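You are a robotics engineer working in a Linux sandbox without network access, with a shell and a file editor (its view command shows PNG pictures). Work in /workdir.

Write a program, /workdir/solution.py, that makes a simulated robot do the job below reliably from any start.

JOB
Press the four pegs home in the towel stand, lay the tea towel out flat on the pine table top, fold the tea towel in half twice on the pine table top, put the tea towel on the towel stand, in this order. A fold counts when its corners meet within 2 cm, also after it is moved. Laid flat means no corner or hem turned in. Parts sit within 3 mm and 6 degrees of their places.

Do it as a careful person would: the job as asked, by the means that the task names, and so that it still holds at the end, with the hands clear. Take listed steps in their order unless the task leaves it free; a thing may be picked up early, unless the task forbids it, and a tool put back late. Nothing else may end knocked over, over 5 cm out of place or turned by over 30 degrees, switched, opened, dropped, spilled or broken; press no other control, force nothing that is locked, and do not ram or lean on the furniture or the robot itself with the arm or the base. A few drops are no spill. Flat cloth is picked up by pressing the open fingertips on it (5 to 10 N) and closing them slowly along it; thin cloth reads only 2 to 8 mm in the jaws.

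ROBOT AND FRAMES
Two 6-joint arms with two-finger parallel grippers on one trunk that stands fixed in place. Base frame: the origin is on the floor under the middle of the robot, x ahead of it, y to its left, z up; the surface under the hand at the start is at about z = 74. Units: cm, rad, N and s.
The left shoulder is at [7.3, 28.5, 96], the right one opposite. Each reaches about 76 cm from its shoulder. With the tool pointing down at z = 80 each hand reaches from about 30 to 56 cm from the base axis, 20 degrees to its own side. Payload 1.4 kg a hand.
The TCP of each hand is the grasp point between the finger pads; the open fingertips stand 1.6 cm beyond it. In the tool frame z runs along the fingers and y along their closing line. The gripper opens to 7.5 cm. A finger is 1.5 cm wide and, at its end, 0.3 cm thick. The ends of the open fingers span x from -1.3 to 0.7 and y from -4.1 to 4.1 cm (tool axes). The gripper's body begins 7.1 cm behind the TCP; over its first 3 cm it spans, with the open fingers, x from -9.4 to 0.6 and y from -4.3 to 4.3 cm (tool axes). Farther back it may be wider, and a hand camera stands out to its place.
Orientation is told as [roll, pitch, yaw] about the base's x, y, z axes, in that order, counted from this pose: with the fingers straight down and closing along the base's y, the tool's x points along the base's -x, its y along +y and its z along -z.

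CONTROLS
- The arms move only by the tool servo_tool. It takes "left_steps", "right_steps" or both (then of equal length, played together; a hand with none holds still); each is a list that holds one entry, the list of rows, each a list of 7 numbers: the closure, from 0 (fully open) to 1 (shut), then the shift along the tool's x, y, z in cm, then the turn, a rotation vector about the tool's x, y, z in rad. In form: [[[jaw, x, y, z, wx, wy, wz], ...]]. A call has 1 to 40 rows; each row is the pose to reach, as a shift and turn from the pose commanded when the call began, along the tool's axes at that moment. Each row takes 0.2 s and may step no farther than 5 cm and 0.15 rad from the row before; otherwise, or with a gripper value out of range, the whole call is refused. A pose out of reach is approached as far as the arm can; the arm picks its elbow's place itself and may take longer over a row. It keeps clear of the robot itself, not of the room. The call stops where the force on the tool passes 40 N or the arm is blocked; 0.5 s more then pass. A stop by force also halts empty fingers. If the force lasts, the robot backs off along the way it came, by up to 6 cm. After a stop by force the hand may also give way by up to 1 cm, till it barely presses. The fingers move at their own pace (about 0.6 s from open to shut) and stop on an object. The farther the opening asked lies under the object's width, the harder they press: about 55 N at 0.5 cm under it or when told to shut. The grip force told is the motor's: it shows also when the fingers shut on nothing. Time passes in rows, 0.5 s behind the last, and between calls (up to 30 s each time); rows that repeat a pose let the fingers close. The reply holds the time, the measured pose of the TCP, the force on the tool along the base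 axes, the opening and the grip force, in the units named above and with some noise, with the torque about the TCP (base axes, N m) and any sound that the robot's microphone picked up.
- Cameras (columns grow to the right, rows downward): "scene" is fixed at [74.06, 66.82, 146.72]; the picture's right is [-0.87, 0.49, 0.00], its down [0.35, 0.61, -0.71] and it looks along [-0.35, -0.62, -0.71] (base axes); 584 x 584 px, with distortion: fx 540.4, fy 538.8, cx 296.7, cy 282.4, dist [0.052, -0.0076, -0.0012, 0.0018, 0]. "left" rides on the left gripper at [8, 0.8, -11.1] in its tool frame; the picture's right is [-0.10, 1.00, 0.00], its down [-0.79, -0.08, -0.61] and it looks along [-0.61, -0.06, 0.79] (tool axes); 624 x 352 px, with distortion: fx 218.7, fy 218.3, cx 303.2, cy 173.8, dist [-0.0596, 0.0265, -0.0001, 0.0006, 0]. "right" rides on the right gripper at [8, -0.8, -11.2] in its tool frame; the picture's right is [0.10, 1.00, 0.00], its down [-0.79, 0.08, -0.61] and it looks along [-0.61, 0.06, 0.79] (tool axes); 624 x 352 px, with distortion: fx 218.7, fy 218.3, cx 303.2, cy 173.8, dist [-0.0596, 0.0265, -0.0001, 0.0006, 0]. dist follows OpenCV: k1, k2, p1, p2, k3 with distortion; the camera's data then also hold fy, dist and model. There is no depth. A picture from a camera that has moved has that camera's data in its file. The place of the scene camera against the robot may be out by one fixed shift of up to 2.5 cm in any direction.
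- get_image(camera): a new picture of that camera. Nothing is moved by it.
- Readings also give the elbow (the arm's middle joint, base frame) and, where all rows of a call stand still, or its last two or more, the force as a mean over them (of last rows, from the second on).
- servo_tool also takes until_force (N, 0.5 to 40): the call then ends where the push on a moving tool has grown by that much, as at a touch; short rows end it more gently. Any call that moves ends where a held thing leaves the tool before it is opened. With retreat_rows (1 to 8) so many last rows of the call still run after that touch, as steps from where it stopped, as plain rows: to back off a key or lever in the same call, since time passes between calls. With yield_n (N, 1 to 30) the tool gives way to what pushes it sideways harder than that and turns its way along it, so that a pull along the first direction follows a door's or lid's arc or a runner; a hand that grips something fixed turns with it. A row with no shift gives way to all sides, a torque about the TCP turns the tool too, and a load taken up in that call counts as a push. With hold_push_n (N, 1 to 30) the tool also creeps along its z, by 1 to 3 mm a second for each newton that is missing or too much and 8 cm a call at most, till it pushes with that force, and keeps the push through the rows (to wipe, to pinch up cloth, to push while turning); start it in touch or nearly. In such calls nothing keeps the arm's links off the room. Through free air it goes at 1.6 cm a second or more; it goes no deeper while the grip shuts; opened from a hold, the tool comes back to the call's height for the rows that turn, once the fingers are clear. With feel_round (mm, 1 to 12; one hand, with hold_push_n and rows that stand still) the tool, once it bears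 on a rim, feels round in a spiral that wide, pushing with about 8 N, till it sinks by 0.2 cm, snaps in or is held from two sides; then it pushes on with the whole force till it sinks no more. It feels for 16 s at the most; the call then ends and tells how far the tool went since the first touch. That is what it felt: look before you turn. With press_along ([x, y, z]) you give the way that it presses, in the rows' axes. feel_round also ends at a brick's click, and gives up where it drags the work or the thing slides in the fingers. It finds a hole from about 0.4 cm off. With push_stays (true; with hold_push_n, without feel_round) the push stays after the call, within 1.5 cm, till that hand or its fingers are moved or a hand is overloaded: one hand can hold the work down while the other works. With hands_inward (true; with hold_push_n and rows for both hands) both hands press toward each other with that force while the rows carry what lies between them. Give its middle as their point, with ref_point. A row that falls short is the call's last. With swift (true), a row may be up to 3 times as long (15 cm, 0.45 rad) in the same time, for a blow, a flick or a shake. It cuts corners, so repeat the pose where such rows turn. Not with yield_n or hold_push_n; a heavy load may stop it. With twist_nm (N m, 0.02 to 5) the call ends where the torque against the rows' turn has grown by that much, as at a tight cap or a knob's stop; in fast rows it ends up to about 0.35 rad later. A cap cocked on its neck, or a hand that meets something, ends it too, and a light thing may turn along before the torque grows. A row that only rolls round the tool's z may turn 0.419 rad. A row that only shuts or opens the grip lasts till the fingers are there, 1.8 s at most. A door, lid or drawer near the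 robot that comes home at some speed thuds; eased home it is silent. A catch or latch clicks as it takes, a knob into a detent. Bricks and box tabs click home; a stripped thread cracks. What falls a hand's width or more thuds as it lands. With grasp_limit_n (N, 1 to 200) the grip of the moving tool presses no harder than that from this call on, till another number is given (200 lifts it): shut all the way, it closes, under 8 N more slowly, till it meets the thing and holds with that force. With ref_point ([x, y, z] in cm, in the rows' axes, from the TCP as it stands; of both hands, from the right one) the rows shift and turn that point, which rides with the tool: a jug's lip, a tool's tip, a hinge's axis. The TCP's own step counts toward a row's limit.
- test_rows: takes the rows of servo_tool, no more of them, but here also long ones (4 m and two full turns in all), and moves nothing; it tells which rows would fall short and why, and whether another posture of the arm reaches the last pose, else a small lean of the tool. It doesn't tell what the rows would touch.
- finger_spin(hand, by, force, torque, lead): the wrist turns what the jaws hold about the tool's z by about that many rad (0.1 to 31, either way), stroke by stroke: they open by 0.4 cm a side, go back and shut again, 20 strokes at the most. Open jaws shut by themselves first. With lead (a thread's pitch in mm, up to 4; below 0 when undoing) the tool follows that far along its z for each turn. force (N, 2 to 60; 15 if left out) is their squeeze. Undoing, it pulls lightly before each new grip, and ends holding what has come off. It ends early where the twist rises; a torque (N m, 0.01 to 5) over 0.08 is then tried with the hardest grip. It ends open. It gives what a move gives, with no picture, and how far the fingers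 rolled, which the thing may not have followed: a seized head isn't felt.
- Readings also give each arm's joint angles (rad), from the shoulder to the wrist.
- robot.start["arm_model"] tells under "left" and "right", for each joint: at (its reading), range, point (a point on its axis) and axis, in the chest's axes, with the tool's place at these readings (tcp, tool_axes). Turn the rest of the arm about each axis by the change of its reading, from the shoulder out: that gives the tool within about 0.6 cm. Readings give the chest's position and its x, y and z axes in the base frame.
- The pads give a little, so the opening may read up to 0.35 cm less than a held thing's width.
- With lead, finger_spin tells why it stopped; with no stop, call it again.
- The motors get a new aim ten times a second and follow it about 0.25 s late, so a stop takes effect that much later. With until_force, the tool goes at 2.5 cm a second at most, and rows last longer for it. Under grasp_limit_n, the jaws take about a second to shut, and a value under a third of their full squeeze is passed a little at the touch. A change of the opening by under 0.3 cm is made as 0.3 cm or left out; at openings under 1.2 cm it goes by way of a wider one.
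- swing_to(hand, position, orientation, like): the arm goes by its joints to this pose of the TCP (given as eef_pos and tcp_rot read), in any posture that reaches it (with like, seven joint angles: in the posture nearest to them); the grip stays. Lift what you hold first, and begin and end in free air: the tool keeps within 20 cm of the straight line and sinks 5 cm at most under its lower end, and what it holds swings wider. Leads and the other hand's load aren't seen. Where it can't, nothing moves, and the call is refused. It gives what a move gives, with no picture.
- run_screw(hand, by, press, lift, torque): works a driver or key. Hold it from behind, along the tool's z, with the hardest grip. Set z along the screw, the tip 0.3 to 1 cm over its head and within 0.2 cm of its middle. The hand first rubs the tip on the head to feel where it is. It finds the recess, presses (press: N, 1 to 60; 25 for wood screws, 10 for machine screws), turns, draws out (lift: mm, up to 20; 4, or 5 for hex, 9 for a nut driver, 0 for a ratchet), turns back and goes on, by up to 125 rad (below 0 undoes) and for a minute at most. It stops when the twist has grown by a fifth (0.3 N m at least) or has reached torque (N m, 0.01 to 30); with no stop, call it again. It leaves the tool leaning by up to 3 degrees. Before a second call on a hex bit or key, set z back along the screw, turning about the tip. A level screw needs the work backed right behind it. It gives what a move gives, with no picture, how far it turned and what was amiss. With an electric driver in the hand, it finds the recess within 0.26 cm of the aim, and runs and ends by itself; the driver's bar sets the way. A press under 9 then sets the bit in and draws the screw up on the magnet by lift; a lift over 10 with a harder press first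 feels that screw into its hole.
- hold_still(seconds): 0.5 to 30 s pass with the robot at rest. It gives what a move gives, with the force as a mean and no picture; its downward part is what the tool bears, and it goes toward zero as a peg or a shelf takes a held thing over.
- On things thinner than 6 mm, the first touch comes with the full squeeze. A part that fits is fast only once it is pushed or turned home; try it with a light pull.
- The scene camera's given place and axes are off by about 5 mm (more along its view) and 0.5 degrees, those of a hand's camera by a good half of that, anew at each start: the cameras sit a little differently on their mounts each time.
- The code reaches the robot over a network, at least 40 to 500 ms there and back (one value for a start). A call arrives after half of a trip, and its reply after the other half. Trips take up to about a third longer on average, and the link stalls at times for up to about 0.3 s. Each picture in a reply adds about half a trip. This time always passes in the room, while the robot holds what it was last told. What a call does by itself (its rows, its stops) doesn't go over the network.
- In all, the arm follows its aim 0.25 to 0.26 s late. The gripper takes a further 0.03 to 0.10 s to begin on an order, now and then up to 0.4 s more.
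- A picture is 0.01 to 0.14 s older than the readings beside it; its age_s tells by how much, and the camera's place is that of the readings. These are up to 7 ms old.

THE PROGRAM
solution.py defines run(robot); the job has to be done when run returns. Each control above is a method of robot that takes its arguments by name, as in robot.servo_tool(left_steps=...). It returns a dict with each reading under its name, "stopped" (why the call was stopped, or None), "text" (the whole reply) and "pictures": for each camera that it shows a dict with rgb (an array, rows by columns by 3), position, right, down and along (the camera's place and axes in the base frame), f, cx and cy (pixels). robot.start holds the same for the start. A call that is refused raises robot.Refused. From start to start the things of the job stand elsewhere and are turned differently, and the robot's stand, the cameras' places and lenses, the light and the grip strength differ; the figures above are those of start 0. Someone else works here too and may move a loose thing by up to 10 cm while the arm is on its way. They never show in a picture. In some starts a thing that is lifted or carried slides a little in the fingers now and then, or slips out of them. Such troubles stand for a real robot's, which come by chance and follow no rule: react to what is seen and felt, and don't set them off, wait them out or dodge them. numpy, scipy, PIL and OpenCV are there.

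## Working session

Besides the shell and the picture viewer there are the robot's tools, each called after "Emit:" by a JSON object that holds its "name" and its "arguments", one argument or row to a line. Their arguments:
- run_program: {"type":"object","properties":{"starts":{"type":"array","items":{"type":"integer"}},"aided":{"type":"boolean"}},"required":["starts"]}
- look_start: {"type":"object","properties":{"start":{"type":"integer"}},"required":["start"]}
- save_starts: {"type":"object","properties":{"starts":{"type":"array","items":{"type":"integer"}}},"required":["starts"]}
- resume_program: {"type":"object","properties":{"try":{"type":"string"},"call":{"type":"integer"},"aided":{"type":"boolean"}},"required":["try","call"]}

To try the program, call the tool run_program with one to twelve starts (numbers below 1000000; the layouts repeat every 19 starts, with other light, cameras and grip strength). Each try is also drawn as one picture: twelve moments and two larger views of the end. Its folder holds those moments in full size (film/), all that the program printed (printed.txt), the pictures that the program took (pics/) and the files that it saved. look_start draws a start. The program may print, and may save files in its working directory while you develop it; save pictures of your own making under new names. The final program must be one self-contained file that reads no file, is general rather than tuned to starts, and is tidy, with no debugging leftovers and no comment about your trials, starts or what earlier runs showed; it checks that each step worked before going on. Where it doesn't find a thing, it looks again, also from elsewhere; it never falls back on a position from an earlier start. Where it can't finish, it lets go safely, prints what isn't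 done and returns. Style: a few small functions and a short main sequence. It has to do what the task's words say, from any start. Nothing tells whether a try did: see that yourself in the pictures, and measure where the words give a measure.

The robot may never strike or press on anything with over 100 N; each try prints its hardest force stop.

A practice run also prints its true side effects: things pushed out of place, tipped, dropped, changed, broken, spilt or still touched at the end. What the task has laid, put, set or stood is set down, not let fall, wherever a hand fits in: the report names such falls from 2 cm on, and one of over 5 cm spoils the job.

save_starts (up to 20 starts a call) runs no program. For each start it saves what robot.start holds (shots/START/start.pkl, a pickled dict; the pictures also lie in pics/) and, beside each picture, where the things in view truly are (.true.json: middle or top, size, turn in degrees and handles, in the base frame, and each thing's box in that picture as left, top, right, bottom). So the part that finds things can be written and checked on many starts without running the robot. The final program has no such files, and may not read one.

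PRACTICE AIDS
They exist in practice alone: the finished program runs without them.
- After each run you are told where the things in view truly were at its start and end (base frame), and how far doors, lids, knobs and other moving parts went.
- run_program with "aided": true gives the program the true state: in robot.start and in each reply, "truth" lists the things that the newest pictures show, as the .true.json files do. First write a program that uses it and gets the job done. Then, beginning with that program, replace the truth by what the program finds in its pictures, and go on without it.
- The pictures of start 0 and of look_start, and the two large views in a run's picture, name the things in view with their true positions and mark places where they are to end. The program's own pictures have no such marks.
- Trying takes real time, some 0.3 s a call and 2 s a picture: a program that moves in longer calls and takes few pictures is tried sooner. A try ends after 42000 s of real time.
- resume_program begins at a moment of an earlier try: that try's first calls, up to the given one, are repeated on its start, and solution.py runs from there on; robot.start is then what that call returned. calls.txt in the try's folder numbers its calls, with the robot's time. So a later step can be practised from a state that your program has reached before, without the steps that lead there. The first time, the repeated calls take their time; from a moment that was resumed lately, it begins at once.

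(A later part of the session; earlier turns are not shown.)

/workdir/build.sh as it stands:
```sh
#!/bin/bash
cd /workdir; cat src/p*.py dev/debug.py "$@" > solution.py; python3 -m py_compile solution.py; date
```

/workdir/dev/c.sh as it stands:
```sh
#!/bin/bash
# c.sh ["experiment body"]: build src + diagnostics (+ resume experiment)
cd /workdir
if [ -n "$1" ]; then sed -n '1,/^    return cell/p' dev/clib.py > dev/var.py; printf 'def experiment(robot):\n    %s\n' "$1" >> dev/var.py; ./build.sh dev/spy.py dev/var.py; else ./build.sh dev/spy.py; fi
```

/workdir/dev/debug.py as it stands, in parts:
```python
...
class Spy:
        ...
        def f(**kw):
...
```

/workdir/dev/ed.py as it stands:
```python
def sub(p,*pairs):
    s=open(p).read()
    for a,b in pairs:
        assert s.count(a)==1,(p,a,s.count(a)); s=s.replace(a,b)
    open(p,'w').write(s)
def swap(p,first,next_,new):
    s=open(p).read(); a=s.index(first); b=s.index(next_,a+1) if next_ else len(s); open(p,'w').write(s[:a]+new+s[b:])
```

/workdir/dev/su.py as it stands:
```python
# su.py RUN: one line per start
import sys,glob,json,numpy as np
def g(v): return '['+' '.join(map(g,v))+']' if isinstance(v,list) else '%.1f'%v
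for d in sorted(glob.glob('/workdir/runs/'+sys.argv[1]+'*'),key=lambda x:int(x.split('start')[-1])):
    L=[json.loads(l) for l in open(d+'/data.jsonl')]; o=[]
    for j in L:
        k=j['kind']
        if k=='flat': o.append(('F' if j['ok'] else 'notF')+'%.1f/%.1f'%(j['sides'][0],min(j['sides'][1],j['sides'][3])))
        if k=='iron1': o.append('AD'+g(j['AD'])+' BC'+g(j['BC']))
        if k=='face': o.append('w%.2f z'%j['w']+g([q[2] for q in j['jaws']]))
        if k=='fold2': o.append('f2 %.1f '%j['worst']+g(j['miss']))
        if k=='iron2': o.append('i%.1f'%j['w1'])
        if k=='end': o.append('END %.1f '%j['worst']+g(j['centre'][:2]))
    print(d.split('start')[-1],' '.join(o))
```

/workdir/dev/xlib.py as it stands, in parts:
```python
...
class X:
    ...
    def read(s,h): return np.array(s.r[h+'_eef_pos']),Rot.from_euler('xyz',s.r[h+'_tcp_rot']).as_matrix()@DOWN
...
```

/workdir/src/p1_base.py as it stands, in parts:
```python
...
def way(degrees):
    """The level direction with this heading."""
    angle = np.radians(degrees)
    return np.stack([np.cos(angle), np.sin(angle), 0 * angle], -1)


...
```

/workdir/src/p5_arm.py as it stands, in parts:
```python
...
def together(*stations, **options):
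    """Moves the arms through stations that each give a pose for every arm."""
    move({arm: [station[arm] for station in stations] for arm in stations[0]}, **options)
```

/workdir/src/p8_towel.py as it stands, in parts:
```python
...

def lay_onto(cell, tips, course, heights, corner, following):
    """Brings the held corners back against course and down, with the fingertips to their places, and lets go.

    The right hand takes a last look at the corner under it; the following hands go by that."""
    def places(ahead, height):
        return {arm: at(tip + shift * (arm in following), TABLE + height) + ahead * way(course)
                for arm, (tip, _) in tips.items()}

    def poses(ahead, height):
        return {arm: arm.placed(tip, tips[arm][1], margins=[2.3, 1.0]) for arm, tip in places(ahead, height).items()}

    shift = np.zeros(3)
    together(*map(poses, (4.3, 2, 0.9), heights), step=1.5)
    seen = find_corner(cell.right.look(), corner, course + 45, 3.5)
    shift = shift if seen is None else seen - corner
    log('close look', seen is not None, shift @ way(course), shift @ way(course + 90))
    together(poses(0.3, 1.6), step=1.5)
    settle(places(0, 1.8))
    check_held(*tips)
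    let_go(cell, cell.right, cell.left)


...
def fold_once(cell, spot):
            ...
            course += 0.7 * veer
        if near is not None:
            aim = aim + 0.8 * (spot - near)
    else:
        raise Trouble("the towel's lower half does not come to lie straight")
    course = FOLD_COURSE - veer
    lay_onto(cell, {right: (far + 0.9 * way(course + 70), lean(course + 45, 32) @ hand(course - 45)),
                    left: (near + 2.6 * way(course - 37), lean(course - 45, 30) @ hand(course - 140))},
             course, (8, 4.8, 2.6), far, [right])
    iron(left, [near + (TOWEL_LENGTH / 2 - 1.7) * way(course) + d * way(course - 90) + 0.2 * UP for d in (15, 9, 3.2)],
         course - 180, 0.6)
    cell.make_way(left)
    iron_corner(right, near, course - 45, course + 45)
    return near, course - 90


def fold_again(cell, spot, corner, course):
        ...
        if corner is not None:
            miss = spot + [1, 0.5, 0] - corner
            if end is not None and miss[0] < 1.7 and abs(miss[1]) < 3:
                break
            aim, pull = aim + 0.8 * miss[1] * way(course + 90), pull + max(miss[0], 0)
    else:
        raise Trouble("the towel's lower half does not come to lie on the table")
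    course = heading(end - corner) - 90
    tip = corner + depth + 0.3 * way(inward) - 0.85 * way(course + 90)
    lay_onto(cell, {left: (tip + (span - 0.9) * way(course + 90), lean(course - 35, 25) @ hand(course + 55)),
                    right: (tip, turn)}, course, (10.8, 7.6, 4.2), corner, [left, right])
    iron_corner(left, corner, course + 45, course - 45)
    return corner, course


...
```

```bash
cd /workdir
python3 - <<'E'
exec(open('dev/ed.py').read())
sub('src/p8_towel.py',
("def lay_onto(cell, tips, course, heights, corner, following):","def lay_onto(cell, tips, course, path, corner, following):"),
("together(*map(poses, (4.3, 2, 0.9), heights), step=1.5)","together(*(poses(*place) for place in path), step=1.5)"),
("course, (8, 4.8, 2.6), far, [right])","course, ((6, 7), (3, 3.8), (1.3, 2)), far, [right])"),
("right: (tip, turn)}, course, (10.8, 7.6, 4.2), corner, [left, right])","right: (tip, turn)}, course, ((4.3, 10.5), (2, 7.3), (0.9, 4)), corner, [left, right])"),
("tip = corner + depth + 0.3 * way(inward) - 0.85 * way(course + 90)","tip = corner + depth + 0.5 * way(inward) - 0.85 * way(course + 90)"),
)
E
dev/c.sh
```

```text
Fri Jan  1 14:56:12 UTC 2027
```

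Emit:
{"name": "run_program", "arguments": {
  "starts": [59,60,61,62,63,64,65,66,67,68,69,70],
  "aided": true
}}

```text
start 59: the program ran to its end; ended at 806 s after 517 calls; force stops 0; side effects: none; picture: runs/099_start59/film.png
truly, at the start (base frame, cm): towel stand middle [49.7, 41.4, 74.8], turned -82.0 degrees; pine peg middle [37.3, -19.6, 77.4], turned -95.0 degrees; pine peg middle [36.9, -24.8, 77.4], turned -95.0 degrees; pine peg middle [36.5, -30.0, 77.4], turned -95.0 degrees; pine peg middle [36.0, -35.2, 77.4], turned -95.0 degrees; tea towel middle [58.4, -30.1, 75.2], its own corners [[44.1, -16.2, 74.1], [46.0, -40.5, 74.1], [71.2, -42.8, 74.1], [70.9, -19.5, 74.1]], 48% lying open; pine table top top [69.5, 40.0, 74.0], turned -90.0 degrees; towel stand top [49.7, 41.4, 75.7], turned -82.0 degrees; peg tray middle [36.7, -27.4, 74.6], turned -95.0 degrees
truly, at the end (base frame, cm): towel stand middle [49.7, 41.4, 74.8], turned -82.0 degrees; pine peg middle [63.4, 30.9, 77.5], turned -27.0 degrees; pine peg middle [35.9, 51.8, 77.5], turned 21.0 degrees; pine peg middle [60.1, 55.1, 77.5], turned 11.0 degrees; pine peg middle [39.2, 27.6, 77.5], turned 5.0 degrees; tea towel middle [50.3, 43.3, 76.4], its own corners [[38.8, 38.5, 76.0], [38.6, 38.6, 75.8], [38.8, 39.5, 76.0], [39.3, 40.0, 76.2]], 26% lying open; pine table top top [69.5, 40.0, 74.0], turned -90.0 degrees; towel stand top [49.7, 41.4, 75.7], turned -82.0 degrees; peg tray middle [36.7, -27.4, 74.6], turned -94.0 degrees
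real s 1172

start 60: the program ran to its end; ended at 749 s after 563 calls; force stops 0; side effects: none; picture: runs/099_start60/film.png
truly, at the start (base frame, cm): towel stand middle [51.1, 34.1, 74.8], turned -65.0 degrees; pine peg middle [35.9, -23.4, 77.4], turned -89.0 degrees; pine peg middle [36.0, -28.6, 77.4], turned -89.0 degrees; pine peg middle [36.1, -33.8, 77.4], turned -89.0 degrees; pine peg middle [36.2, -39.0, 77.4], turned -89.0 degrees; tea towel middle [58.4, -30.1, 75.2], its own corners [[44.1, -16.2, 74.1], [46.0, -40.5, 74.1], [71.2, -42.8, 74.1], [70.9, -19.5, 74.1]], 48% lying open; pine table top top [69.5, 40.0, 74.0], turned -90.0 degrees; towel stand top [51.1, 34.1, 75.7], turned -65.0 degrees; peg tray middle [36.0, -31.2, 74.6], turned -89.0 degrees
truly, at the end (base frame, cm): towel stand middle [51.0, 34.1, 74.8], turned -65.0 degrees; pine peg middle [57.0, 50.3, 77.5], turned 4.0 degrees; pine peg middle [34.8, 40.1, 77.5], turned 10.0 degrees; pine peg middle [67.3, 28.1, 77.6], turned -4.0 degrees; pine peg middle [45.0, 17.9, 77.6], turned -6.0 degrees; tea towel middle [58.7, 32.8, 76.9], its own corners [[42.1, 28.7, 76.3], [64.8, 39.7, 74.7], [59.4, 15.1, 74.1], [53.6, 34.3, 75.8]], 31% lying open; pine table top top [69.5, 40.0, 74.0], turned -90.0 degrees; towel stand top [51.0, 34.1, 75.7], turned -65.0 degrees; peg tray middle [36.0, -31.1, 74.6], turned -89.0 degrees
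real s 1147

start 61: the program ran to its end; ended at 776 s after 537 calls; force stops 0; side effects: none; picture: runs/099_start61/film.png
truly, at the start (base frame, cm): towel stand middle [52.1, 24.2, 74.8], turned -116.0 degrees; pine peg middle [36.4, -20.9, 77.4], turned -86.0 degrees; pine peg middle [36.8, -26.1, 77.4], turned -86.0 degrees; pine peg middle [37.2, -31.3, 77.4], turned -86.0 degrees; pine peg middle [37.5, -36.5, 77.4], turned -86.0 degrees; tea towel middle [58.4, -30.1, 75.2], its own corners [[44.1, -16.2, 74.1], [46.0, -40.5, 74.1], [71.2, -42.8, 74.1], [70.9, -19.5, 74.1]], 48% lying open; pine table top top [69.5, 40.0, 74.0], turned -90.0 degrees; towel stand top [52.1, 24.2, 75.7], turned -116.0 degrees; peg tray middle [37.0, -28.7, 74.6], turned -86.0 degrees
truly, at the end (base frame, cm): towel stand middle [52.0, 24.2, 74.8], turned -116.0 degrees; pine peg middle [46.5, 40.6, 77.5], turned -6.0 degrees; pine peg middle [68.4, 29.7, 77.5], turned -15.0 degrees; pine peg middle [35.7, 18.7, 77.5], turned -11.0 degrees; pine peg middle [57.6, 7.8, 77.5], turned -10.0 degrees; tea towel middle [53.7, 25.0, 76.7], its own corners [[40.8, 27.4, 76.0], [42.0, 27.0, 75.8], [42.0, 27.3, 76.0], [43.0, 29.5, 76.1]], 26% lying open; pine table top top [69.5, 40.0, 74.0], turned -90.0 degrees; towel stand top [52.0, 24.2, 75.7], turned -116.0 degrees; peg tray middle [37.0, -28.7, 74.6], turned -86.0 degrees
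real s 1196

start 62: the program ran to its end; ended at 587 s after 444 calls; force stops 0; side effects: none; picture: runs/099_start62/film.png
truly, at the start (base frame, cm): towel stand middle [49.5, 34.2, 74.8], turned -69.0 degrees; pine peg middle [38.3, -23.5, 77.4], turned -93.0 degrees; pine peg middle [38.0, -28.7, 77.4], turned -93.0 degrees; pine peg middle [37.7, -33.9, 77.4], turned -93.0 degrees; pine peg middle [37.4, -39.1, 77.4], turned -93.0 degrees; tea towel middle [58.4, -30.1, 75.2], its own corners [[44.1, -16.2, 74.1], [46.0, -40.5, 74.1], [71.2, -42.8, 74.1], [70.9, -19.5, 74.1]], 48% lying open; pine table top top [69.5, 40.0, 74.0], turned -90.0 degrees; towel stand top [49.5, 34.2, 75.7], turned -69.0 degrees; peg tray middle [37.8, -31.3, 74.6], turned -93.0 degrees
truly, at the end (base frame, cm): towel stand middle [49.4, 34.2, 74.8], turned -69.0 degrees; pine peg middle [56.4, 50.0, 77.5], turned 4.0 degrees; pine peg middle [33.6, 41.2, 77.5], turned 7.0 degrees; pine peg middle [65.2, 27.2, 77.5], turned -9.0 degrees; pine peg middle [42.4, 18.5, 77.6], turned -8.0 degrees; tea towel middle [64.4, -15.4, 74.1], its own corners [[40.9, -2.6, 74.3], [48.3, -34.5, 74.1], [87.0, -28.0, 74.1], [79.0, 3.8, 76.2]], 100% lying open; pine table top top [69.5, 40.0, 74.0], turned -90.0 degrees; towel stand top [49.4, 34.2, 75.7], turned -69.0 degrees; peg tray middle [37.8, -31.3, 74.6], turned -93.0 degrees
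<run_path>.Trouble: the towel does not lie flat
real s 935

start 63: the program ran to its end; ended at 772 s after 544 calls; force stops 0; side effects: none; picture: runs/099_start63/film.png
truly, at the start (base frame, cm): towel stand middle [50.0, 33.9, 74.8], turned -97.0 degrees; pine peg middle [35.8, -19.5, 77.4], turned -89.0 degrees; pine peg middle [35.9, -24.7, 77.4], turned -89.0 degrees; pine peg middle [36.0, -29.9, 77.4], turned -89.0 degrees; pine peg middle [36.0, -35.1, 77.4], turned -89.0 degrees; tea towel middle [58.4, -30.1, 75.2], its own corners [[44.1, -16.2, 74.1], [46.0, -40.5, 74.1], [71.2, -42.8, 74.1], [70.9, -19.5, 74.1]], 48% lying open; pine table top top [69.5, 40.0, 74.0], turned -90.0 degrees; towel stand top [50.0, 33.9, 75.7], turned -97.0 degrees; peg tray middle [35.9, -27.3, 74.6], turned -89.0 degrees
truly, at the end (base frame, cm): towel stand middle [49.7, 33.8, 74.8], turned -96.0 degrees; pine peg middle [38.9, 47.3, 77.5], turned 3.0 degrees; pine peg middle [63.3, 44.6, 77.5], turned -1.0 degrees; pine peg middle [60.4, 20.3, 77.5], turned -23.0 degrees; pine peg middle [36.2, 23.0, 77.5], turned -4.0 degrees; tea towel middle [55.3, 34.6, 77.0], its own corners [[38.0, 33.8, 76.1], [38.2, 32.0, 76.3], [64.1, 28.2, 77.0], [54.0, 32.5, 75.8]], 31% lying open; pine table top top [69.5, 40.0, 74.0], turned -90.0 degrees; towel stand top [49.7, 33.8, 75.7], turned -96.0 degrees; peg tray middle [35.9, -27.3, 74.6], turned -89.0 degrees
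real s 1162

start 64: the program ran to its end; ended at 697 s after 504 calls; force stops 0; side effects: none; picture: runs/099_start64/film.png
truly, at the start (base frame, cm): towel stand middle [48.9, 41.0, 74.8], turned -74.0 degrees; pine peg middle [37.4, -23.5, 77.4], turned -94.0 degrees; pine peg middle [37.1, -28.7, 77.4], turned -94.0 degrees; pine peg middle [36.8, -33.9, 77.4], turned -94.0 degrees; pine peg middle [36.5, -39.1, 77.4], turned -94.0 degrees; tea towel middle [58.4, -30.1, 75.2], its own corners [[44.1, -16.2, 74.1], [46.0, -40.5, 74.1], [71.2, -42.8, 74.1], [70.9, -19.5, 74.1]], 48% lying open; pine table top top [69.5, 40.0, 74.0], turned -90.0 degrees; towel stand top [48.9, 41.0, 75.7], turned -74.0 degrees; peg tray middle [37.0, -31.3, 74.6], turned -94.0 degrees
truly, at the end (base frame, cm): towel stand middle [48.9, 41.0, 74.8], turned -74.0 degrees; pine peg middle [64.0, 32.7, 77.5], turned -16.0 degrees; pine peg middle [57.2, 56.1, 77.5], turned 13.0 degrees; pine peg middle [33.8, 49.3, 77.6], turned 32.0 degrees; pine peg middle [40.5, 25.9, 77.5], turned 1.0 degrees; tea towel middle [49.4, 42.1, 76.6], its own corners [[38.1, 38.5, 76.0], [38.6, 38.9, 75.8], [38.2, 39.2, 76.0], [38.5, 40.7, 76.1]], 23% lying open; pine table top top [69.5, 40.0, 74.0], turned -90.0 degrees; towel stand top [48.9, 41.0, 75.7], turned -74.0 degrees; peg tray middle [37.0, -31.3, 74.6], turned -94.0 degrees
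real s 1064

start 65: the program ran to its end; ended at 819 s after 527 calls; force stops 0; side effects: none; picture: runs/099_start65/film.png
truly, at the start (base frame, cm): towel stand middle [50.2, 30.3, 74.8], turned -72.0 degrees; pine peg middle [37.4, -20.1, 77.4], turned -91.0 degrees; pine peg middle [37.3, -25.3, 77.4], turned -91.0 degrees; pine peg middle [37.3, -30.5, 77.4], turned -91.0 degrees; pine peg middle [37.2, -35.7, 77.4], turned -91.0 degrees; tea towel middle [58.4, -30.1, 75.2], its own corners [[44.1, -16.2, 74.1], [46.0, -40.5, 74.1], [71.2, -42.8, 74.1], [70.9, -19.5, 74.1]], 48% lying open; pine table top top [69.5, 40.0, 74.0], turned -90.0 degrees; towel stand top [50.2, 30.3, 75.7], turned -72.0 degrees; peg tray middle [37.3, -27.9, 74.6], turned -91.0 degrees
truly, at the end (base frame, cm): towel stand middle [50.1, 30.2, 74.8], turned -72.0 degrees; pine peg middle [65.4, 22.2, 77.5], turned -29.0 degrees; pine peg middle [58.0, 45.5, 77.5], turned 0.0 degrees; pine peg middle [34.7, 38.1, 77.5], turned 7.0 degrees; pine peg middle [42.2, 14.8, 77.5], turned -18.0 degrees; tea towel middle [50.4, 32.3, 76.3], its own corners [[39.6, 26.9, 76.7], [40.5, 27.2, 75.8], [39.4, 26.4, 75.9], [38.9, 26.3, 76.1]], 27% lying open; pine table top top [69.5, 40.0, 74.0], turned -90.0 degrees; towel stand top [50.1, 30.2, 75.7], turned -72.0 degrees; peg tray middle [37.3, -27.9, 74.6], turned -91.0 degrees
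real s 1227

start 66: the program ran to its end; ended at 873 s after 520 calls; force stops 0; side effects: none; picture: runs/099_start66/film.png
truly, at the start (base frame, cm): towel stand middle [50.0, 35.6, 74.8], turned -95.0 degrees; pine peg middle [37.8, -24.1, 77.4], turned -89.0 degrees; pine peg middle [37.9, -29.3, 77.4], turned -89.0 degrees; pine peg middle [38.0, -34.5, 77.4], turned -89.0 degrees; pine peg middle [38.1, -39.7, 77.4], turned -89.0 degrees; tea towel middle [58.4, -30.1, 75.2], its own corners [[44.1, -16.2, 74.1], [46.0, -40.5, 74.1], [71.2, -42.8, 74.1], [70.9, -19.5, 74.1]], 48% lying open; pine table top top [69.5, 40.0, 74.0], turned -90.0 degrees; towel stand top [50.0, 35.6, 75.7], turned -95.0 degrees; peg tray middle [37.9, -31.9, 74.6], turned -89.0 degrees
truly, at the end (base frame, cm): towel stand middle [50.0, 35.6, 74.8], turned -95.0 degrees; pine peg middle [38.9, 48.8, 77.5], turned 13.0 degrees; pine peg middle [63.2, 46.6, 77.5], turned 6.0 degrees; pine peg middle [61.0, 22.3, 77.5], turned -5.0 degrees; pine peg middle [36.6, 24.5, 77.5], turned 4.0 degrees; tea towel middle [54.1, 37.1, 76.9], its own corners [[40.5, 34.3, 76.1], [56.3, 28.6, 75.8], [40.3, 35.6, 75.8], [40.1, 35.1, 76.1]], 28% lying open; pine table top top [69.5, 40.0, 74.0], turned -90.0 degrees; towel stand top [50.0, 35.6, 75.7], turned -95.0 degrees; peg tray middle [37.9, -31.9, 74.6], turned -89.0 degrees
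real s 1305

start 67: the program ran to its end; ended at 660 s after 507 calls; force stops 0; side effects: none; picture: runs/099_start67/film.png
truly, at the start (base frame, cm): towel stand middle [51.4, 29.5, 74.8], turned -75.0 degrees; pine peg middle [36.8, -19.6, 77.4], turned -87.0 degrees; pine peg middle [37.1, -24.8, 77.4], turned -87.0 degrees; pine peg middle [37.3, -30.0, 77.4], turned -87.0 degrees; pine peg middle [37.6, -35.2, 77.4], turned -87.0 degrees; tea towel middle [58.4, -30.1, 75.2], its own corners [[44.1, -16.2, 74.1], [46.0, -40.5, 74.1], [71.2, -42.8, 74.1], [70.9, -19.5, 74.1]], 48% lying open; pine table top top [69.5, 40.0, 74.0], turned -90.0 degrees; towel stand top [51.4, 29.5, 75.7], turned -75.0 degrees; peg tray middle [37.2, -27.4, 74.6], turned -87.0 degrees
truly, at the end (base frame, cm): towel stand middle [50.9, 29.4, 74.8], turned -74.0 degrees; pine peg middle [35.8, 37.8, 77.5], turned -6.0 degrees; pine peg middle [59.3, 44.5, 77.5], turned -4.0 degrees; pine peg middle [66.0, 21.0, 77.5], turned -11.0 degrees; pine peg middle [42.4, 14.4, 77.5], turned -15.0 degrees; tea towel middle [51.4, 30.9, 76.6], its own corners [[40.5, 26.9, 76.5], [40.8, 27.6, 75.8], [40.3, 28.0, 75.9], [40.6, 27.7, 76.2]], 24% lying open; pine table top top [69.5, 40.0, 74.0], turned -90.0 degrees; towel stand top [50.9, 29.4, 75.7], turned -74.0 degrees; peg tray middle [37.2, -27.4, 74.6], turned -87.0 degrees
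real s 1044

start 68: the program ran to its end; ended at 825 s after 525 calls; force stops 0; side effects: none; picture: runs/099_start68/film.png
truly, at the start (base frame, cm): towel stand middle [51.5, 37.4, 74.8], turned -100.0 degrees; pine peg middle [36.8, -21.0, 77.4], turned -94.0 degrees; pine peg middle [36.4, -26.2, 77.4], turned -94.0 degrees; pine peg middle [36.1, -31.4, 77.4], turned -94.0 degrees; pine peg middle [35.8, -36.5, 77.4], turned -94.0 degrees; tea towel middle [58.4, -30.1, 75.2], its own corners [[44.1, -16.2, 74.1], [46.0, -40.5, 74.1], [71.2, -42.8, 74.1], [70.9, -19.5, 74.1]], 48% lying open; pine table top top [69.5, 40.0, 74.0], turned -90.0 degrees; towel stand top [51.5, 37.4, 75.7], turned -100.0 degrees; peg tray middle [36.3, -28.8, 74.6], turned -94.0 degrees
truly, at the end (base frame, cm): towel stand middle [51.5, 37.4, 74.8], turned -100.0 degrees; pine peg middle [41.7, 51.6, 77.5], turned 4.0 degrees; pine peg middle [65.7, 47.2, 77.5], turned -3.0 degrees; pine peg middle [61.3, 23.2, 77.5], turned -16.0 degrees; pine peg middle [37.2, 27.6, 77.5], turned -3.0 degrees; tea towel middle [51.9, 38.4, 76.6], its own corners [[39.8, 36.6, 76.4], [40.2, 37.0, 75.8], [40.1, 37.8, 75.9], [40.4, 36.9, 76.2]], 25% lying open; pine table top top [69.5, 40.0, 74.0], turned -90.0 degrees; towel stand top [51.5, 37.4, 75.7], turned -100.0 degrees; peg tray middle [36.3, -28.8, 74.6], turned -94.0 degrees
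real s 1213

start 69: the program ran to its end; ended at 860 s after 537 calls; force stops 0; side effects: none; picture: runs/099_start69/film.png
truly, at the start (base frame, cm): towel stand middle [51.6, 34.6, 74.8], turned -71.0 degrees; pine peg middle [36.3, -24.1, 77.4], turned -87.0 degrees; pine peg middle [36.5, -29.3, 77.4], turned -87.0 degrees; pine peg middle [36.7, -34.5, 77.4], turned -87.0 degrees; pine peg middle [37.0, -39.7, 77.4], turned -87.0 degrees; tea towel middle [58.4, -30.1, 75.2], its own corners [[44.1, -16.2, 74.1], [46.0, -40.5, 74.1], [71.2, -42.8, 74.1], [70.9, -19.5, 74.1]], 48% lying open; pine table top top [69.5, 40.0, 74.0], turned -90.0 degrees; towel stand top [51.6, 34.6, 75.7], turned -71.0 degrees; peg tray middle [36.6, -31.9, 74.6], turned -87.0 degrees
truly, at the end (base frame, cm): towel stand middle [51.6, 34.6, 74.8], turned -71.0 degrees; pine peg middle [36.1, 42.3, 77.5], turned 7.0 degrees; pine peg middle [59.2, 50.1, 77.5], turned 14.0 degrees; pine peg middle [67.1, 27.0, 77.5], turned 3.0 degrees; pine peg middle [44.0, 19.1, 77.5], turned -1.0 degrees; tea towel middle [52.2, 37.2, 76.4], its own corners [[40.9, 31.6, 76.4], [41.4, 31.6, 75.8], [41.3, 31.8, 76.0], [41.0, 33.0, 76.0]], 27% lying open; pine table top top [69.5, 40.0, 74.0], turned -90.0 degrees; towel stand top [51.6, 34.6, 75.7], turned -71.0 degrees; peg tray middle [36.6, -31.9, 74.6], turned -87.0 degrees
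real s 1297

start 70: the program ran to its end; ended at 766 s after 533 calls; force stops 0; side effects: none; picture: runs/099_start70/film.png
truly, at the start (base frame, cm): towel stand middle [51.1, 26.8, 74.8], turned -111.0 degrees; pine peg middle [37.1, -19.8, 77.4], turned -92.0 degrees; pine peg middle [36.9, -25.0, 77.4], turned -92.0 degrees; pine peg middle [36.7, -30.2, 77.4], turned -92.0 degrees; pine peg middle [36.5, -35.4, 77.4], turned -92.0 degrees; tea towel middle [58.4, -30.1, 75.2], its own corners [[44.1, -16.2, 74.1], [46.0, -40.5, 74.1], [71.2, -42.8, 74.1], [70.9, -19.5, 74.1]], 48% lying open; pine table top top [69.5, 40.0, 74.0], turned -90.0 degrees; towel stand top [51.1, 26.8, 75.7], turned -111.0 degrees; peg tray middle [36.8, -27.6, 74.6], turned -92.0 degrees
truly, at the end (base frame, cm): towel stand middle [51.1, 26.8, 74.8], turned -111.0 degrees; pine peg middle [35.3, 19.8, 77.5], turned -44.0 degrees; pine peg middle [44.1, 42.6, 77.5], turned -1.0 degrees; pine peg middle [66.9, 33.8, 77.5], turned -6.0 degrees; pine peg middle [58.1, 11.0, 77.5], turned -19.0 degrees; tea towel middle [51.0, 27.3, 76.6], its own corners [[39.5, 28.9, 76.4], [39.2, 28.4, 75.8], [39.3, 29.3, 76.0], [40.5, 29.7, 76.1]], 24% lying open; pine table top top [69.5, 40.0, 74.0], turned -90.0 degrees; towel stand top [51.1, 26.8, 75.7], turned -111.0 degrees; peg tray middle [36.8, -27.6, 74.6], turned -92.0 degrees
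real s 1190
```

```bash
cd /workdir; ls runs | tail -3; python3 dev/su.py 099 2>&1 | cut -c1-420; grep -l Traceback runs/099*/log.txt
```

```text
099_start68
099_start69
099_start70
59 F33.5/39.6 AD[-1.2 -0.0 0.1] BC[-0.2 0.2 0.6] w0.25 z[-2.7 -1.8] f2 1.7 [[0.1 -0.7 0.1] [0.1 -0.3 -0.1] [-0.1 0.3 0.1] [0.2 0.9 0.3]] i1.7 w0.42 z[-3.4 -1.4 -2.6 -2.4] i1.6 END 1.6 [0.6 1.9]
60 F33.4/39.6 AD[-5.4 -2.6 0.1] BC[-0.3 -1.8 0.0] w0.18 z[-2.1] f2 32.9 [[0.8 -8.0 2.5] [1.9 -8.9 0.1] [-1.9 8.9 -0.1] [19.0 19.1 0.6]] i33.5 w0.18 z[-2.2 1.0] AD[-9.3 8.8 0.5] BC[24.9 3.7 0.6] END 25.3 [7.8 -1.6]
61 F33.3/39.9 AD[-1.8 -0.8 -0.1] BC[-0.2 -0.3 0.3] w0.23 z[-2.6 -2.1] f2 2.7 [[-0.6 -0.6 0.2] [-0.1 -0.2 -0.1] [0.1 0.2 0.1] [-1.1 2.1 0.1]] i2.6 w0.35 z[-2.8 -0.5 -1.1 -1.3] i3.0 END 3.0 [1.9 0.4]
62 notF33.2/37.5 notF33.3/38.1 notF32.8/38.7
63 F32.3/38.8 AD[-2.5 -0.4 0.0] BC[-0.5 1.7 0.0] w0.19 z[-1.9 1.6] f2 33.4 [[1.2 -9.3 1.0] [2.7 -10.2 0.5] [-2.7 10.2 -0.5] [18.8 19.1 1.2]] i33.6 w0.26 z[-2.8 -1.6] i26.7 END 26.7 [5.4 1.1]
64 F33.5/39.5 AD[-1.2 -0.3 0.4] BC[0.6 0.8 1.4] w0.26 z[-2.3 -1.9] f2 1.7 [[-0.1 -0.5 0.3] [0.2 -0.0 -0.1] [-0.2 0.0 0.1] [-0.5 1.1 0.1]] i1.6 w0.40 z[-3.2 -1.7 -2.3 -2.2] i2.2 END 2.2 [0.2 0.5]
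65 F33.4/39.4 AD[1.3 -0.2 0.8] BC[1.4 0.3 0.7] w0.24 z[-2.2 -2.3] f2 1.8 [[-0.2 0.1 1.1] [0.4 0.6 -0.1] [-0.4 -0.6 0.1] [-0.7 -0.7 0.2]] i1.7 w0.38 z[-2.7 -0.8 -2.3 -3.1] i1.9 END 1.9 [0.2 2.0]
66 F33.5/39.7 AD[-0.1 -0.4 0.2] BC[1.1 0.4 0.4] w0.26 z[-2.3 -2.0] f2 2.2 [[0.4 -1.4 0.3] [0.3 0.7 0.0] [-0.3 -0.7 0.0] [-0.0 -1.3 0.2]] i2.2 w0.32 z[-1.4 1.8 -1.1 -1.5] AD[-0.3 -0.8 0.0] BC[6.1 -16.4 0.0] END 17.5 [3.7 1.5]
67 F33.7/39.5 AD[-0.4 -0.3 0.4] BC[0.7 0.1 0.9] w0.26 z[-2.8 -2.2] f2 1.0 [[0.2 -0.7 0.7] [0.3 -0.0 -0.1] [-0.3 0.0 0.1] [-0.1 -0.0 0.3]] i0.9 w0.42 z[-2.9 -1.6 -2.4 -2.6] i1.3 END 1.3 [0.1 1.4]
68 F33.8/39.7 AD[0.0 -0.1 0.6] BC[0.2 0.3 0.4] w0.26 z[-2.3 -1.6] f2 1.5 [[0.1 -1.1 0.4] [0.2 -0.4 -0.1] [-0.2 0.4 0.1] [0.3 -0.6 0.3]] i1.6 w0.42 z[-3.3 -1.9 -2.2 -2.7] i1.3 END 1.3 [0.4 1.1]
69 F33.4/39.5 AD[-0.6 -0.5 0.6] BC[0.5 0.3 1.0] w0.25 z[-2.1 -1.7] f2 1.3 [[-0.2 -0.2 0.5] [-0.0 -0.1 -0.1] [0.0 0.1 0.1] [-0.6 1.0 0.1]] i1.3 w0.40 z[-2.3 -1.1 -1.4 -1.6] i1.5 END 1.5 [0.4 2.4]
70 F33.5/39.6 AD[-0.5 -0.1 0.4] BC[0.7 0.5 0.4] w0.25 z[-2.0 -1.4] f2 1.5 [[-0.2 -0.0 0.3] [0.2 -0.3 -0.1] [-0.2 0.3 0.1] [-0.1 1.1 0.2]] i1.4 w0.40 z[-3.8 -2.1 -3.0 -2.7] i1.9 END 1.9 [-0.2 0.7]
runs/099_start62/log.txt
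```

```bash
cd /workdir; cat dev/t35.py; python3 dev/t35.py 099; cat dev/dj.py; ls dev/t3*.py dev/t4*.py
```

```text
# dj.py RUN [kinds] [from n]: compact data.jsonl
import sys,glob,json
kinds=sys.argv[2].split(',') if len(sys.argv)>2 and sys.argv[2]!='all' else None; n0=int(sys.argv[3]) if len(sys.argv)>3 else 0
for d in sorted(glob.glob('/workdir/runs/'+sys.argv[1]+('*' if '_' not in sys.argv[1] else '')),key=lambda x:int(x.split('start')[-1])):
    try: L=[json.loads(l) for l in open(d+'/data.jsonl')]
    except Exception: continue
    def f(v):
        if isinstance(v,list): return '['+' '.join(map(f,v))+']'
        return '%.1f'%v if isinstance(v,float) and abs(v)>=1 or isinstance(v,float) and v==round(v,1) else ('%.2f'%v if isinstance(v,float) else str(v))
    def g(v): return '['+' '.join(map(g,v))+']' if isinstance(v,list) else ('%.1f'%v if isinstance(v,float) else str(v))
    for j in L:
        if (kinds is None or j['kind'] in kinds) and j['n']>=n0:
            print(d.split('start')[-1],j['kind'],f"n{j['n']} c{j['c']}",' '.join(k+' '+(g(v) if isinstance(v,list) else f(v)) for k,v in j.items() if k not in('kind','n','c')))
dev/t3.py
dev/t30.py
dev/t31.py
dev/t32.py
dev/t4.pycat: dev/t35.py: No such file or directory
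python3.13: can't open file '/workdir/dev/t35.py': [Errno 2] No such file or directory
```

```bash
cd /workdir; cat > dev/f1.py <<'E'
# f1.py RUN: parts of fold 1 (all along course / across it, relative to D or C at the first look)
import sys,glob,json,numpy as np
def g(v): return '['+' '.join('%4.1f'%x for x in v)+']'
def way(t): t=np.radians(t); return np.array([np.cos(t),np.sin(t),0])
for d in sorted(glob.glob('/workdir/runs/'+sys.argv[1]+'*'),key=lambda x:int(x.split('start')[-1])):
    L=[json.loads(l) for l in open(d+'/data.jsonl')]
    k=[i for i,j in enumerate(L) if j['kind']=='fold1']
    if not k: continue
    k=k[0]; f=L[k]; t=f['course']; M=np.array([way(t),way(t+90),[0,0,1]]).T
    fl=[j for j in L[:k] if j['kind']=='flop'][-1]; R=[j for j in L[:k] if j['kind']=='release'][-2:]
    P=[j for j in L[:k] if j['kind']=='pinch']; PL=[j for j in P if j['side']=='left']; PR=[j for j in P if j['side']=='right']
    o=np.array(fl['opened'])@M; b=np.array(fl['backed'])@M; i1=[j for j in L if j['kind']=='iron1']
    r=[j for j in R if j['side']=='left'][0]
    print(d.split('start')[-1],'pinchL',' '.join('w%.2f'%j['w']+(g(j['jaws'][0]) if j['jaws'] else '') for j in PL))
    print('   rel',r['which'],'jaws',' '.join(map(g,r['jaws'])),'h %.1f'%r['h'],'miss',g(r['miss'][:2]),'A open',g(o[0]),'back',g(b[0]),'D',g((o+b)[3][:2]),'AD',g(f['AD']),'ironed',g(i1[0]['AD']) if i1 else '')
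E
python3 dev/f1.py 099
```

```text
59 pinchL w0.17[-0.3 -0.2 -0.9] w0.19[ 0.1 -0.3 -1.2]
   rel AD jaws [ 0.2 -0.1 -1.2] [-0.4 -2.8  0.2] h 1.7 miss [ 0.0  0.0] A open [-1.5 -0.1 -0.1] back [-0.9  0.4 -1.0] D [ 0.0  0.0] AD [-0.9 -0.5  1.5] ironed [-1.2 -0.0  0.1]
60 pinchL w0.16[-0.2 -0.1 -0.5] w0.17[ 0.3 -0.0 -0.9]
   rel AD jaws [ 0.3  0.1 -0.8] [ 0.6 -2.2  0.7] h 1.9 miss [ 0.3 -0.4] A open [-5.8 -2.0 -2.1] back [ 0.0  0.0  0.0] D [ 0.0 -0.1] AD [-5.1 -2.8  0.4] ironed [-5.4 -2.6  0.1]
61 pinchL w0.16[-0.4  0.0  0.6] w0.09[-0.5  0.1  0.4]
   rel AD jaws [-0.8  0.3  1.2] [-0.5 -2.7  0.4] h 1.9 miss [ 0.0 -0.2] A open [-1.7  0.8  0.2] back [ 0.0  0.0  0.0] D [ 0.0  0.0] AD [ 0.1 -1.7  1.0] ironed [-1.8 -0.8 -0.1]
63 pinchL w0.12[-0.7 -0.1 -0.2] w0.17[ 0.3 -0.0 -1.2]
   rel AD jaws [ 0.1  0.3 -1.1] [-0.4 -2.7  0.4] h 1.8 miss [ 0.3 -0.1] A open [-1.3 -0.0 -0.4] back [-0.9  0.8 -2.1] D [ 0.0  0.0] AD [-0.7 -0.2  0.3] ironed [-2.5 -0.4  0.0]
64 pinchL w0.17[ 0.0 -0.2 -1.0] w0.17[ 0.3 -0.1 -0.9]
   rel AD jaws [ 0.5  0.3 -0.7] [-0.2 -3.3  0.1] h 1.8 miss [ 0.2 -0.2] A open [-2.0  0.7 -0.2] back [-0.8  0.5 -2.0] D [ 0.0  0.0] AD [-0.5 -0.4  0.4] ironed [-1.2 -0.3  0.4]
65 pinchL w0.00[-1.1 -1.5  1.2] w0.16[-0.5 -0.4 -0.1] w0.16[-0.6 -0.3  0.2]
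   rel AD jaws [-0.6  0.1  0.3] [-0.9 -3.1  0.2] h 1.8 miss [ 0.1 -0.1] A open [-0.0  0.9  0.0] back [ 0.0  0.0  0.0] D [ 0.0  0.0] AD [ 2.1 -1.1  1.5] ironed [ 1.3 -0.2  0.8]
66 pinchL w0.00[-0.4 -0.8  1.1] w0.13[-0.4 -0.4  0.5] w0.16[ 0.3 -0.2  0.1]
   rel AD jaws [ 0.1  0.2  0.3] [ 0.1 -2.9  0.3] h 1.7 miss [ 0.1 -0.0] A open [-0.7  0.8  0.1] back [-0.5  0.5 -0.4] D [-0.0  0.1] AD [ 0.6 -0.8  1.2] ironed [-0.1 -0.4  0.2]
67 pinchL w0.15[ 0.2 -0.2  0.1] w0.15[ 0.2 -0.2  0.1]
   rel AD jaws [ 0.3  0.1  0.4] [ 0.9 -2.4  0.7] h 1.9 miss [ 0.0 -0.1] A open [-0.6  1.0  0.2] back [-0.2  0.3 -0.3] D [ 0.0  0.0] AD [-0.1 -0.7  1.4] ironed [-0.4 -0.3  0.4]
68 pinchL w0.16[-0.2 -0.3 -0.3] w0.16[ 0.0 -0.2 -0.1]
   rel AD jaws [ 0.1  0.0  0.1] [-0.2 -2.9  0.4] h 1.9 miss [ 0.1 -0.0] A open [-0.7  0.8  0.2] back [-0.3  0.4 -0.7] D [ 0.0 -0.1] AD [ 0.7 -0.4  1.2] ironed [ 0.0 -0.1  0.6]
69 pinchL w0.17[-0.1 -0.3  0.1] w0.17[ 0.5 -0.4  0.3]
   rel AD jaws [ 0.3  0.1  0.4] [ 0.4 -2.7  0.3] h 1.7 miss [ 0.0  0.1] A open [-0.8  0.9  0.3] back [-0.2  0.3 -0.5] D [ 0.0  0.0] AD [ 0.5 -0.8  1.1] ironed [-0.6 -0.5  0.6]
70 pinchL w0.17[-0.6 -0.6  0.2] w0.17[-0.1 -0.5 -0.3]
   rel AD jaws [ 0.3 -0.0 -0.1] [-0.0 -3.0  0.3] h 1.8 miss [-0.0 -0.1] A open [-1.1  0.8  0.5] back [-0.5  0.3 -1.0] D [ 0.1  0.0] AD [ 0.1 -0.5  1.3] ironed [-0.5 -0.1  0.4]
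```

```bash
cd /workdir; cat dev/stack.py dev/sh.py dev/cv.py; for s in 60 63 61 68; do python3 dev/dj.py 099_start$s release,flop,fold1,iron1 | head -5 | cut -c1-200; done; ls runs/099_start60 | tr '\n' ' ' | cut -c1-1500
```

```text
import cv2,numpy as np,sys,subprocess,shlex
ims=[]
for a in sys.argv[1:]:
    a=shlex.split(a); s='sh'
    if a[0] in ('top','near','zoom','cv'): s=a.pop(0)
    if subprocess.run(['python3',f'/workdir/dev/{s}.py']+a,stderr=subprocess.DEVNULL).returncode==0: ims.append(cv2.imread('/workdir/view/a.png'))
ims=ims or [np.zeros((20,20,3),np.uint8)]
W=max(i.shape[1] for i in ims); cv2.imwrite('/workdir/view/a.png',np.vstack([np.pad(i,((0,0),(0,W-i.shape[1]),(0,0))) for i in ims]))
# sh.py RUN n,n,a-b [size] [fit|hand|full|table] [cols]
exec(open('/workdir/dev/dv.py').read())
r=sys.argv[1]; ns=[]
for p in sys.argv[2].split(','): a=list(map(int,p.split('-'))); ns+=range(a[0],a[-1]+1)
size=int(sys.argv[3]) if len(sys.argv)>3 else 200; mode=sys.argv[4] if len(sys.argv)>4 else 'fit'
try: F=pickle.load(open(rundir(r)+'/fits.pk','rb'))
except Exception: F=[]
T=[]
for n in [n for n in ns if glob.glob(f"{rundir(r)}/v{n:03d}_*")]:
    v=saved(r,n); f=[x for x in F if x[0]==n]; lab=v.name[:5]+' '+' '.join('%.2f'%x[2] for x in f[-2:]); uv=[x[1] for x in f[-4:]]
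    if mode in ('hand','table','tip','full') and v.truth: uv=uv+[v.project(np.array(t['own_corners'])) for t in v.truth if t['name']=='tea towel']
    if mode=='tip' and 'scene' not in v.name:
        p,Rr=v.pose; uv=uv+[v.project(p+np.array([[x,y*v.width/2,1.6] for x in (-1.3,0.7) for y in (-1,1)])@Rr.T)]
    if 'scene' in v.name:
        P=v.project(np.array([[x,y,z] for x in (32,82) for y in ((-44,8) if mode!='full' else (-44,55)) for z in (74,84)],float)); P=np.clip(P,0,584); box=(*((P.min(0)+P.max(0))/2),(P.max(0)-P.min(0)).max()/2)
    else: box=(303,176,312) if mode=='full' else (303,150,150) if mode=='table' else (310,120,45) if mode=='tip' else (310,130,80)
    T.append(tile2(v,uv[-1:] if mode=='fit' else uv,lab,size,None if mode=='fit' and f else box))
show(T,int(sys.argv[5]) if len(sys.argv)>5 else min(len(T),1200//size))
# cv.py RUN ns size [radius]: corner looks, rectified about the corner (x up, y left); green truth, blue found
exec(open('/workdir/dev/dv.py').read())
size=int(sys.argv[3]); rad=float(sys.argv[4]) if len(sys.argv)>4 else 7; T=[]
items=[(r,int(n)) for r in sys.argv[1].split(',') for n in sys.argv[2].split(',')] if sys.argv[2]!='-' else [(x.split(':')[0],int(x.split(':')[1])) for x in sys.argv[1].split(',')]
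for r,n in items:
    v=saved(r,n); J=[json.loads(l) for l in open(rundir(r)+'/data.jsonl')]; j=[x for x in J if x['n']==n and x['kind']=='corner']
    c=np.array([t for t in v.truth if t['name']=='tea towel'][0]['own_corners'])
    if j and j[0]['found']: o=np.array(j[0]['found']+[74.])
    else: o=at(c[norm(c-v.pose[0]).argmin()],74)
    s=np.linspace(rad,-rad,size); G=o+np.stack([s[:,None]+0*s,s[None]+0*s[:,None],0*s[None]*s[:,None]],-1)
    im=np.nan_to_num(sample(v.rgb,v.project(G))).astype(np.uint8); hid=np.nan_to_num(sample(v.hidden.astype(np.float32),v.project(G)))>0.5; im[hid]=im[hid]//2
    px=lambda p:tuple(int(x) for x in ((rad-(p-o)[1::-1])/2/rad*size*16))
    for k in range(4): cv2.circle(im,px(v.slide(c[k],74)),30,(0,255,0),-1,cv2.LINE_AA,4); cv2.putText(im,'ABCD'[k],tuple(x//16+3 for x in px(v.slide(c[k],74))),0,0.35,(0,200,0))
    if j and j[0]['found']: cv2.circle(im,px(o),30,(0,60,255),-1,cv2.LINE_AA,4)
    cv2.putText(im,r[-4:]+':'+v.name[:5],(3,13),0,0.42,(0,90,255),1,cv2.LINE_AA); T.append(im)
show(T,min(len(T),1200//size))
60 release n101 c381 side right which BC jaws [[-0.1 0.5 -1.7] [2.6 -4.0 -1.9]] at [[-0.8 0.3 3.2] [-4.7 -1.5 0.1]] h 1.7 miss [0.5 1.4 -0.1] t 75 lean 40
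60 release n102 c383 side left which AD jaws [[0.3 0.1 -0.8] [0.6 -2.2 0.7]] at [[-0.4 0.3 2.6] [-1.5 0.3 0.1]] h 1.9 miss [0.3 -0.4 0.1] t 18 lean 32
60 flop n104 c392 opened [[0.3 -6.1 -2.1] [3.3 0.0 0.4] [0.5 0.0 0.0] [0.1 0.0 0.0]] backed [[0.0 0.0 0.0] [-0.5 -5.0 -3.5] [0.0 0.0 0.0] [0.0 0.0 0.0]]
60 fold1 n105 c393 AD [-5.1 -2.8 0.4] BC [-0.3 -1.8 0.0] D [31.5 -7.2 0.1] course 73.8
60 iron1 n109 c418 AD [-5.4 -2.6 0.1] BC [-0.3 -1.8 0.0] top 1.7 rimz [0.1 0.4 0.1 0.2]
63 release n101 c375 side right which BC jaws [[0.2 0.3 -0.0] [1.0 -2.5 0.4]] at [[0.1 0.4 1.9] [-1.7 -1.2 0.1]] h 1.8 miss [0.0 0.2 0.0] t 74 lean 36
63 release n102 c377 side left which AD jaws [[0.1 0.3 -1.1] [-0.4 -2.7 0.4]] at [[-0.3 0.1 2.9] [-2.1 -0.3 0.1]] h 1.8 miss [0.3 -0.1 0.0] t 23 lean 30
63 flop n104 c386 opened [[-0.4 -1.2 -0.4] [-0.6 -1.5 -1.6] [0.0 0.0 0.0] [0.0 0.0 0.0]] backed [[-1.1 -0.6 -2.1] [0.0 0.0 0.0] [0.0 0.0 0.0] [0.0 0.0 0.0]]
63 fold1 n105 c387 AD [-0.7 -0.2 0.3] BC [0.0 1.7 0.2] D [29.2 -7.7 0.1] course 70.0
63 iron1 n108 c409 AD [-2.5 -0.4 0.0] BC [-0.5 1.7 0.0] top 1.7 rimz [0.1 0.1 0.9 0.1]
61 release n97 c351 side right which BC jaws [[-0.3 -0.1 -1.0] [0.9 -1.4 1.1]] at [[-0.5 -0.2 2.8] [-0.5 -0.7 0.1]] h 1.9 miss [0.1 -0.0 0.1] t 65 lean 40
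61 release n98 c353 side left which AD jaws [[-0.8 0.3 1.2] [-0.5 -2.7 0.4]] at [[0.8 -0.8 0.9] [-2.2 -0.3 0.1]] h 1.9 miss [0.0 -0.2 0.1] t 21 lean 30
61 flop n100 c362 opened [[-1.4 -1.2 0.2] [0.6 -0.5 -2.3] [0.0 0.0 0.0] [0.0 0.0 0.0]] backed [[0.0 0.0 0.0] [0.0 0.0 0.0] [0.0 0.0 0.0] [0.0 0.0 0.0]]
61 fold1 n101 c363 AD [0.1 -1.7 1.0] BC [-0.2 -0.3 0.4] D [29.6 -7.6 0.1] course 66.5
61 iron1 n104 c385 AD [-1.8 -0.8 -0.1] BC [-0.2 -0.3 0.3] top 1.4 rimz [0.4 0.4 0.1 0.0]
68 release n97 c353 side right which BC jaws [[-0.1 0.1 -1.5] [0.9 -2.1 1.3]] at [[-0.8 -0.1 3.7] [-1.0 -0.8 0.1]] h 2.4 miss [0.1 -0.3 0.6] t 77 lean 35
68 release n98 c355 side left which AD jaws [[0.1 0.0 0.1] [-0.2 -2.9 0.4]] at [[0.1 0.1 1.8] [-2.3 0.0 0.1]] h 1.9 miss [0.1 -0.0 0.1] t 23 lean 30
68 flop n100 c364 opened [[-1.0 -0.4 0.2] [0.4 -0.2 -3.2] [0.0 0.0 0.0] [0.1 0.0 0.0]] backed [[-0.5 -0.1 -0.7] [0.0 0.0 0.0] [0.0 0.0 0.0] [0.0 0.0 0.0]]
68 fold1 n101 c365 AD [0.7 -0.4 1.2] BC [0.1 0.3 0.4] D [28.9 -6.9 0.1] course 69.4
68 iron1 n104 c387 AD [0.0 -0.1 0.6] BC [0.2 0.3 0.4] top 1.7 rimz [0.1 0.1 1.1 0.1]
calls.txt data.jsonl film film.png fits.pk log.txt pics printed.txt solution.py v001_scene.pkl v002_right.pkl v003_right.pkl v004_left.pkl v005_left.pkl v006_scene.pkl v007_right.pkl v008_right.pkl v009_right.pkl v010_right.pkl v011_right.pkl v012_scene.pkl v013_left.pkl v014_left.pkl v015_left.pkl v016_left.pkl v017_left.pkl v018_left.pkl v019_left.pkl v020_left.pkl v021_left.pkl v022_right.pkl v023_right.pkl v024_right.pkl v025_right.pkl v026_right.pkl v027_scene.pkl v028_left.pkl v029_left.pkl v030_left.pkl v031_left.pkl v032_left.pkl v033_left.pkl v034_left.pkl v035_right.pkl v036_right.pkl v037_right.pkl v038_right.pkl v039_right.pkl v040_scene.pkl v041_left.pkl v042_left.pkl v043_left.pkl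 v044_left.pkl v045_left.pkl v046_left.pkl v047_left.pkl v048_left.pkl v049_left.pkl v050_left.pkl v051_left.pkl v052_left.pkl v053_left.pkl v054_left.pkl v055_right.pkl v056_right.pkl v057_right.pkl v058_right.pkl v059_right.pkl v060_right.pkl v061_scene.pkl v062_left.pkl v063_left.pkl v064_left.pkl v065_left.pkl v066_left.pkl v067_left.pkl v068_left.pkl v069_left.pkl v070_left.pkl v071_right.pkl v072_right.pkl v073_scene.pkl v074_scene.pkl v075_right.pkl v076_right.pkl v077_scene.pkl v078_right.pkl v079_left.pkl v080_left.pkl v081_left.pkl v082_left.pkl v083_scene.pkl v084_left.pkl v085_scene.pkl v086_left.pkl v087_left.pkl v088_scene.pkl v089_scene.pkl v090_right.pkl v091_right.pkl v092_scene.pkl v093_right.pkl v094_left.pkl v095_left.pkl v096_scene.pkl v097_left.pkl v098_left.pkl v0
```

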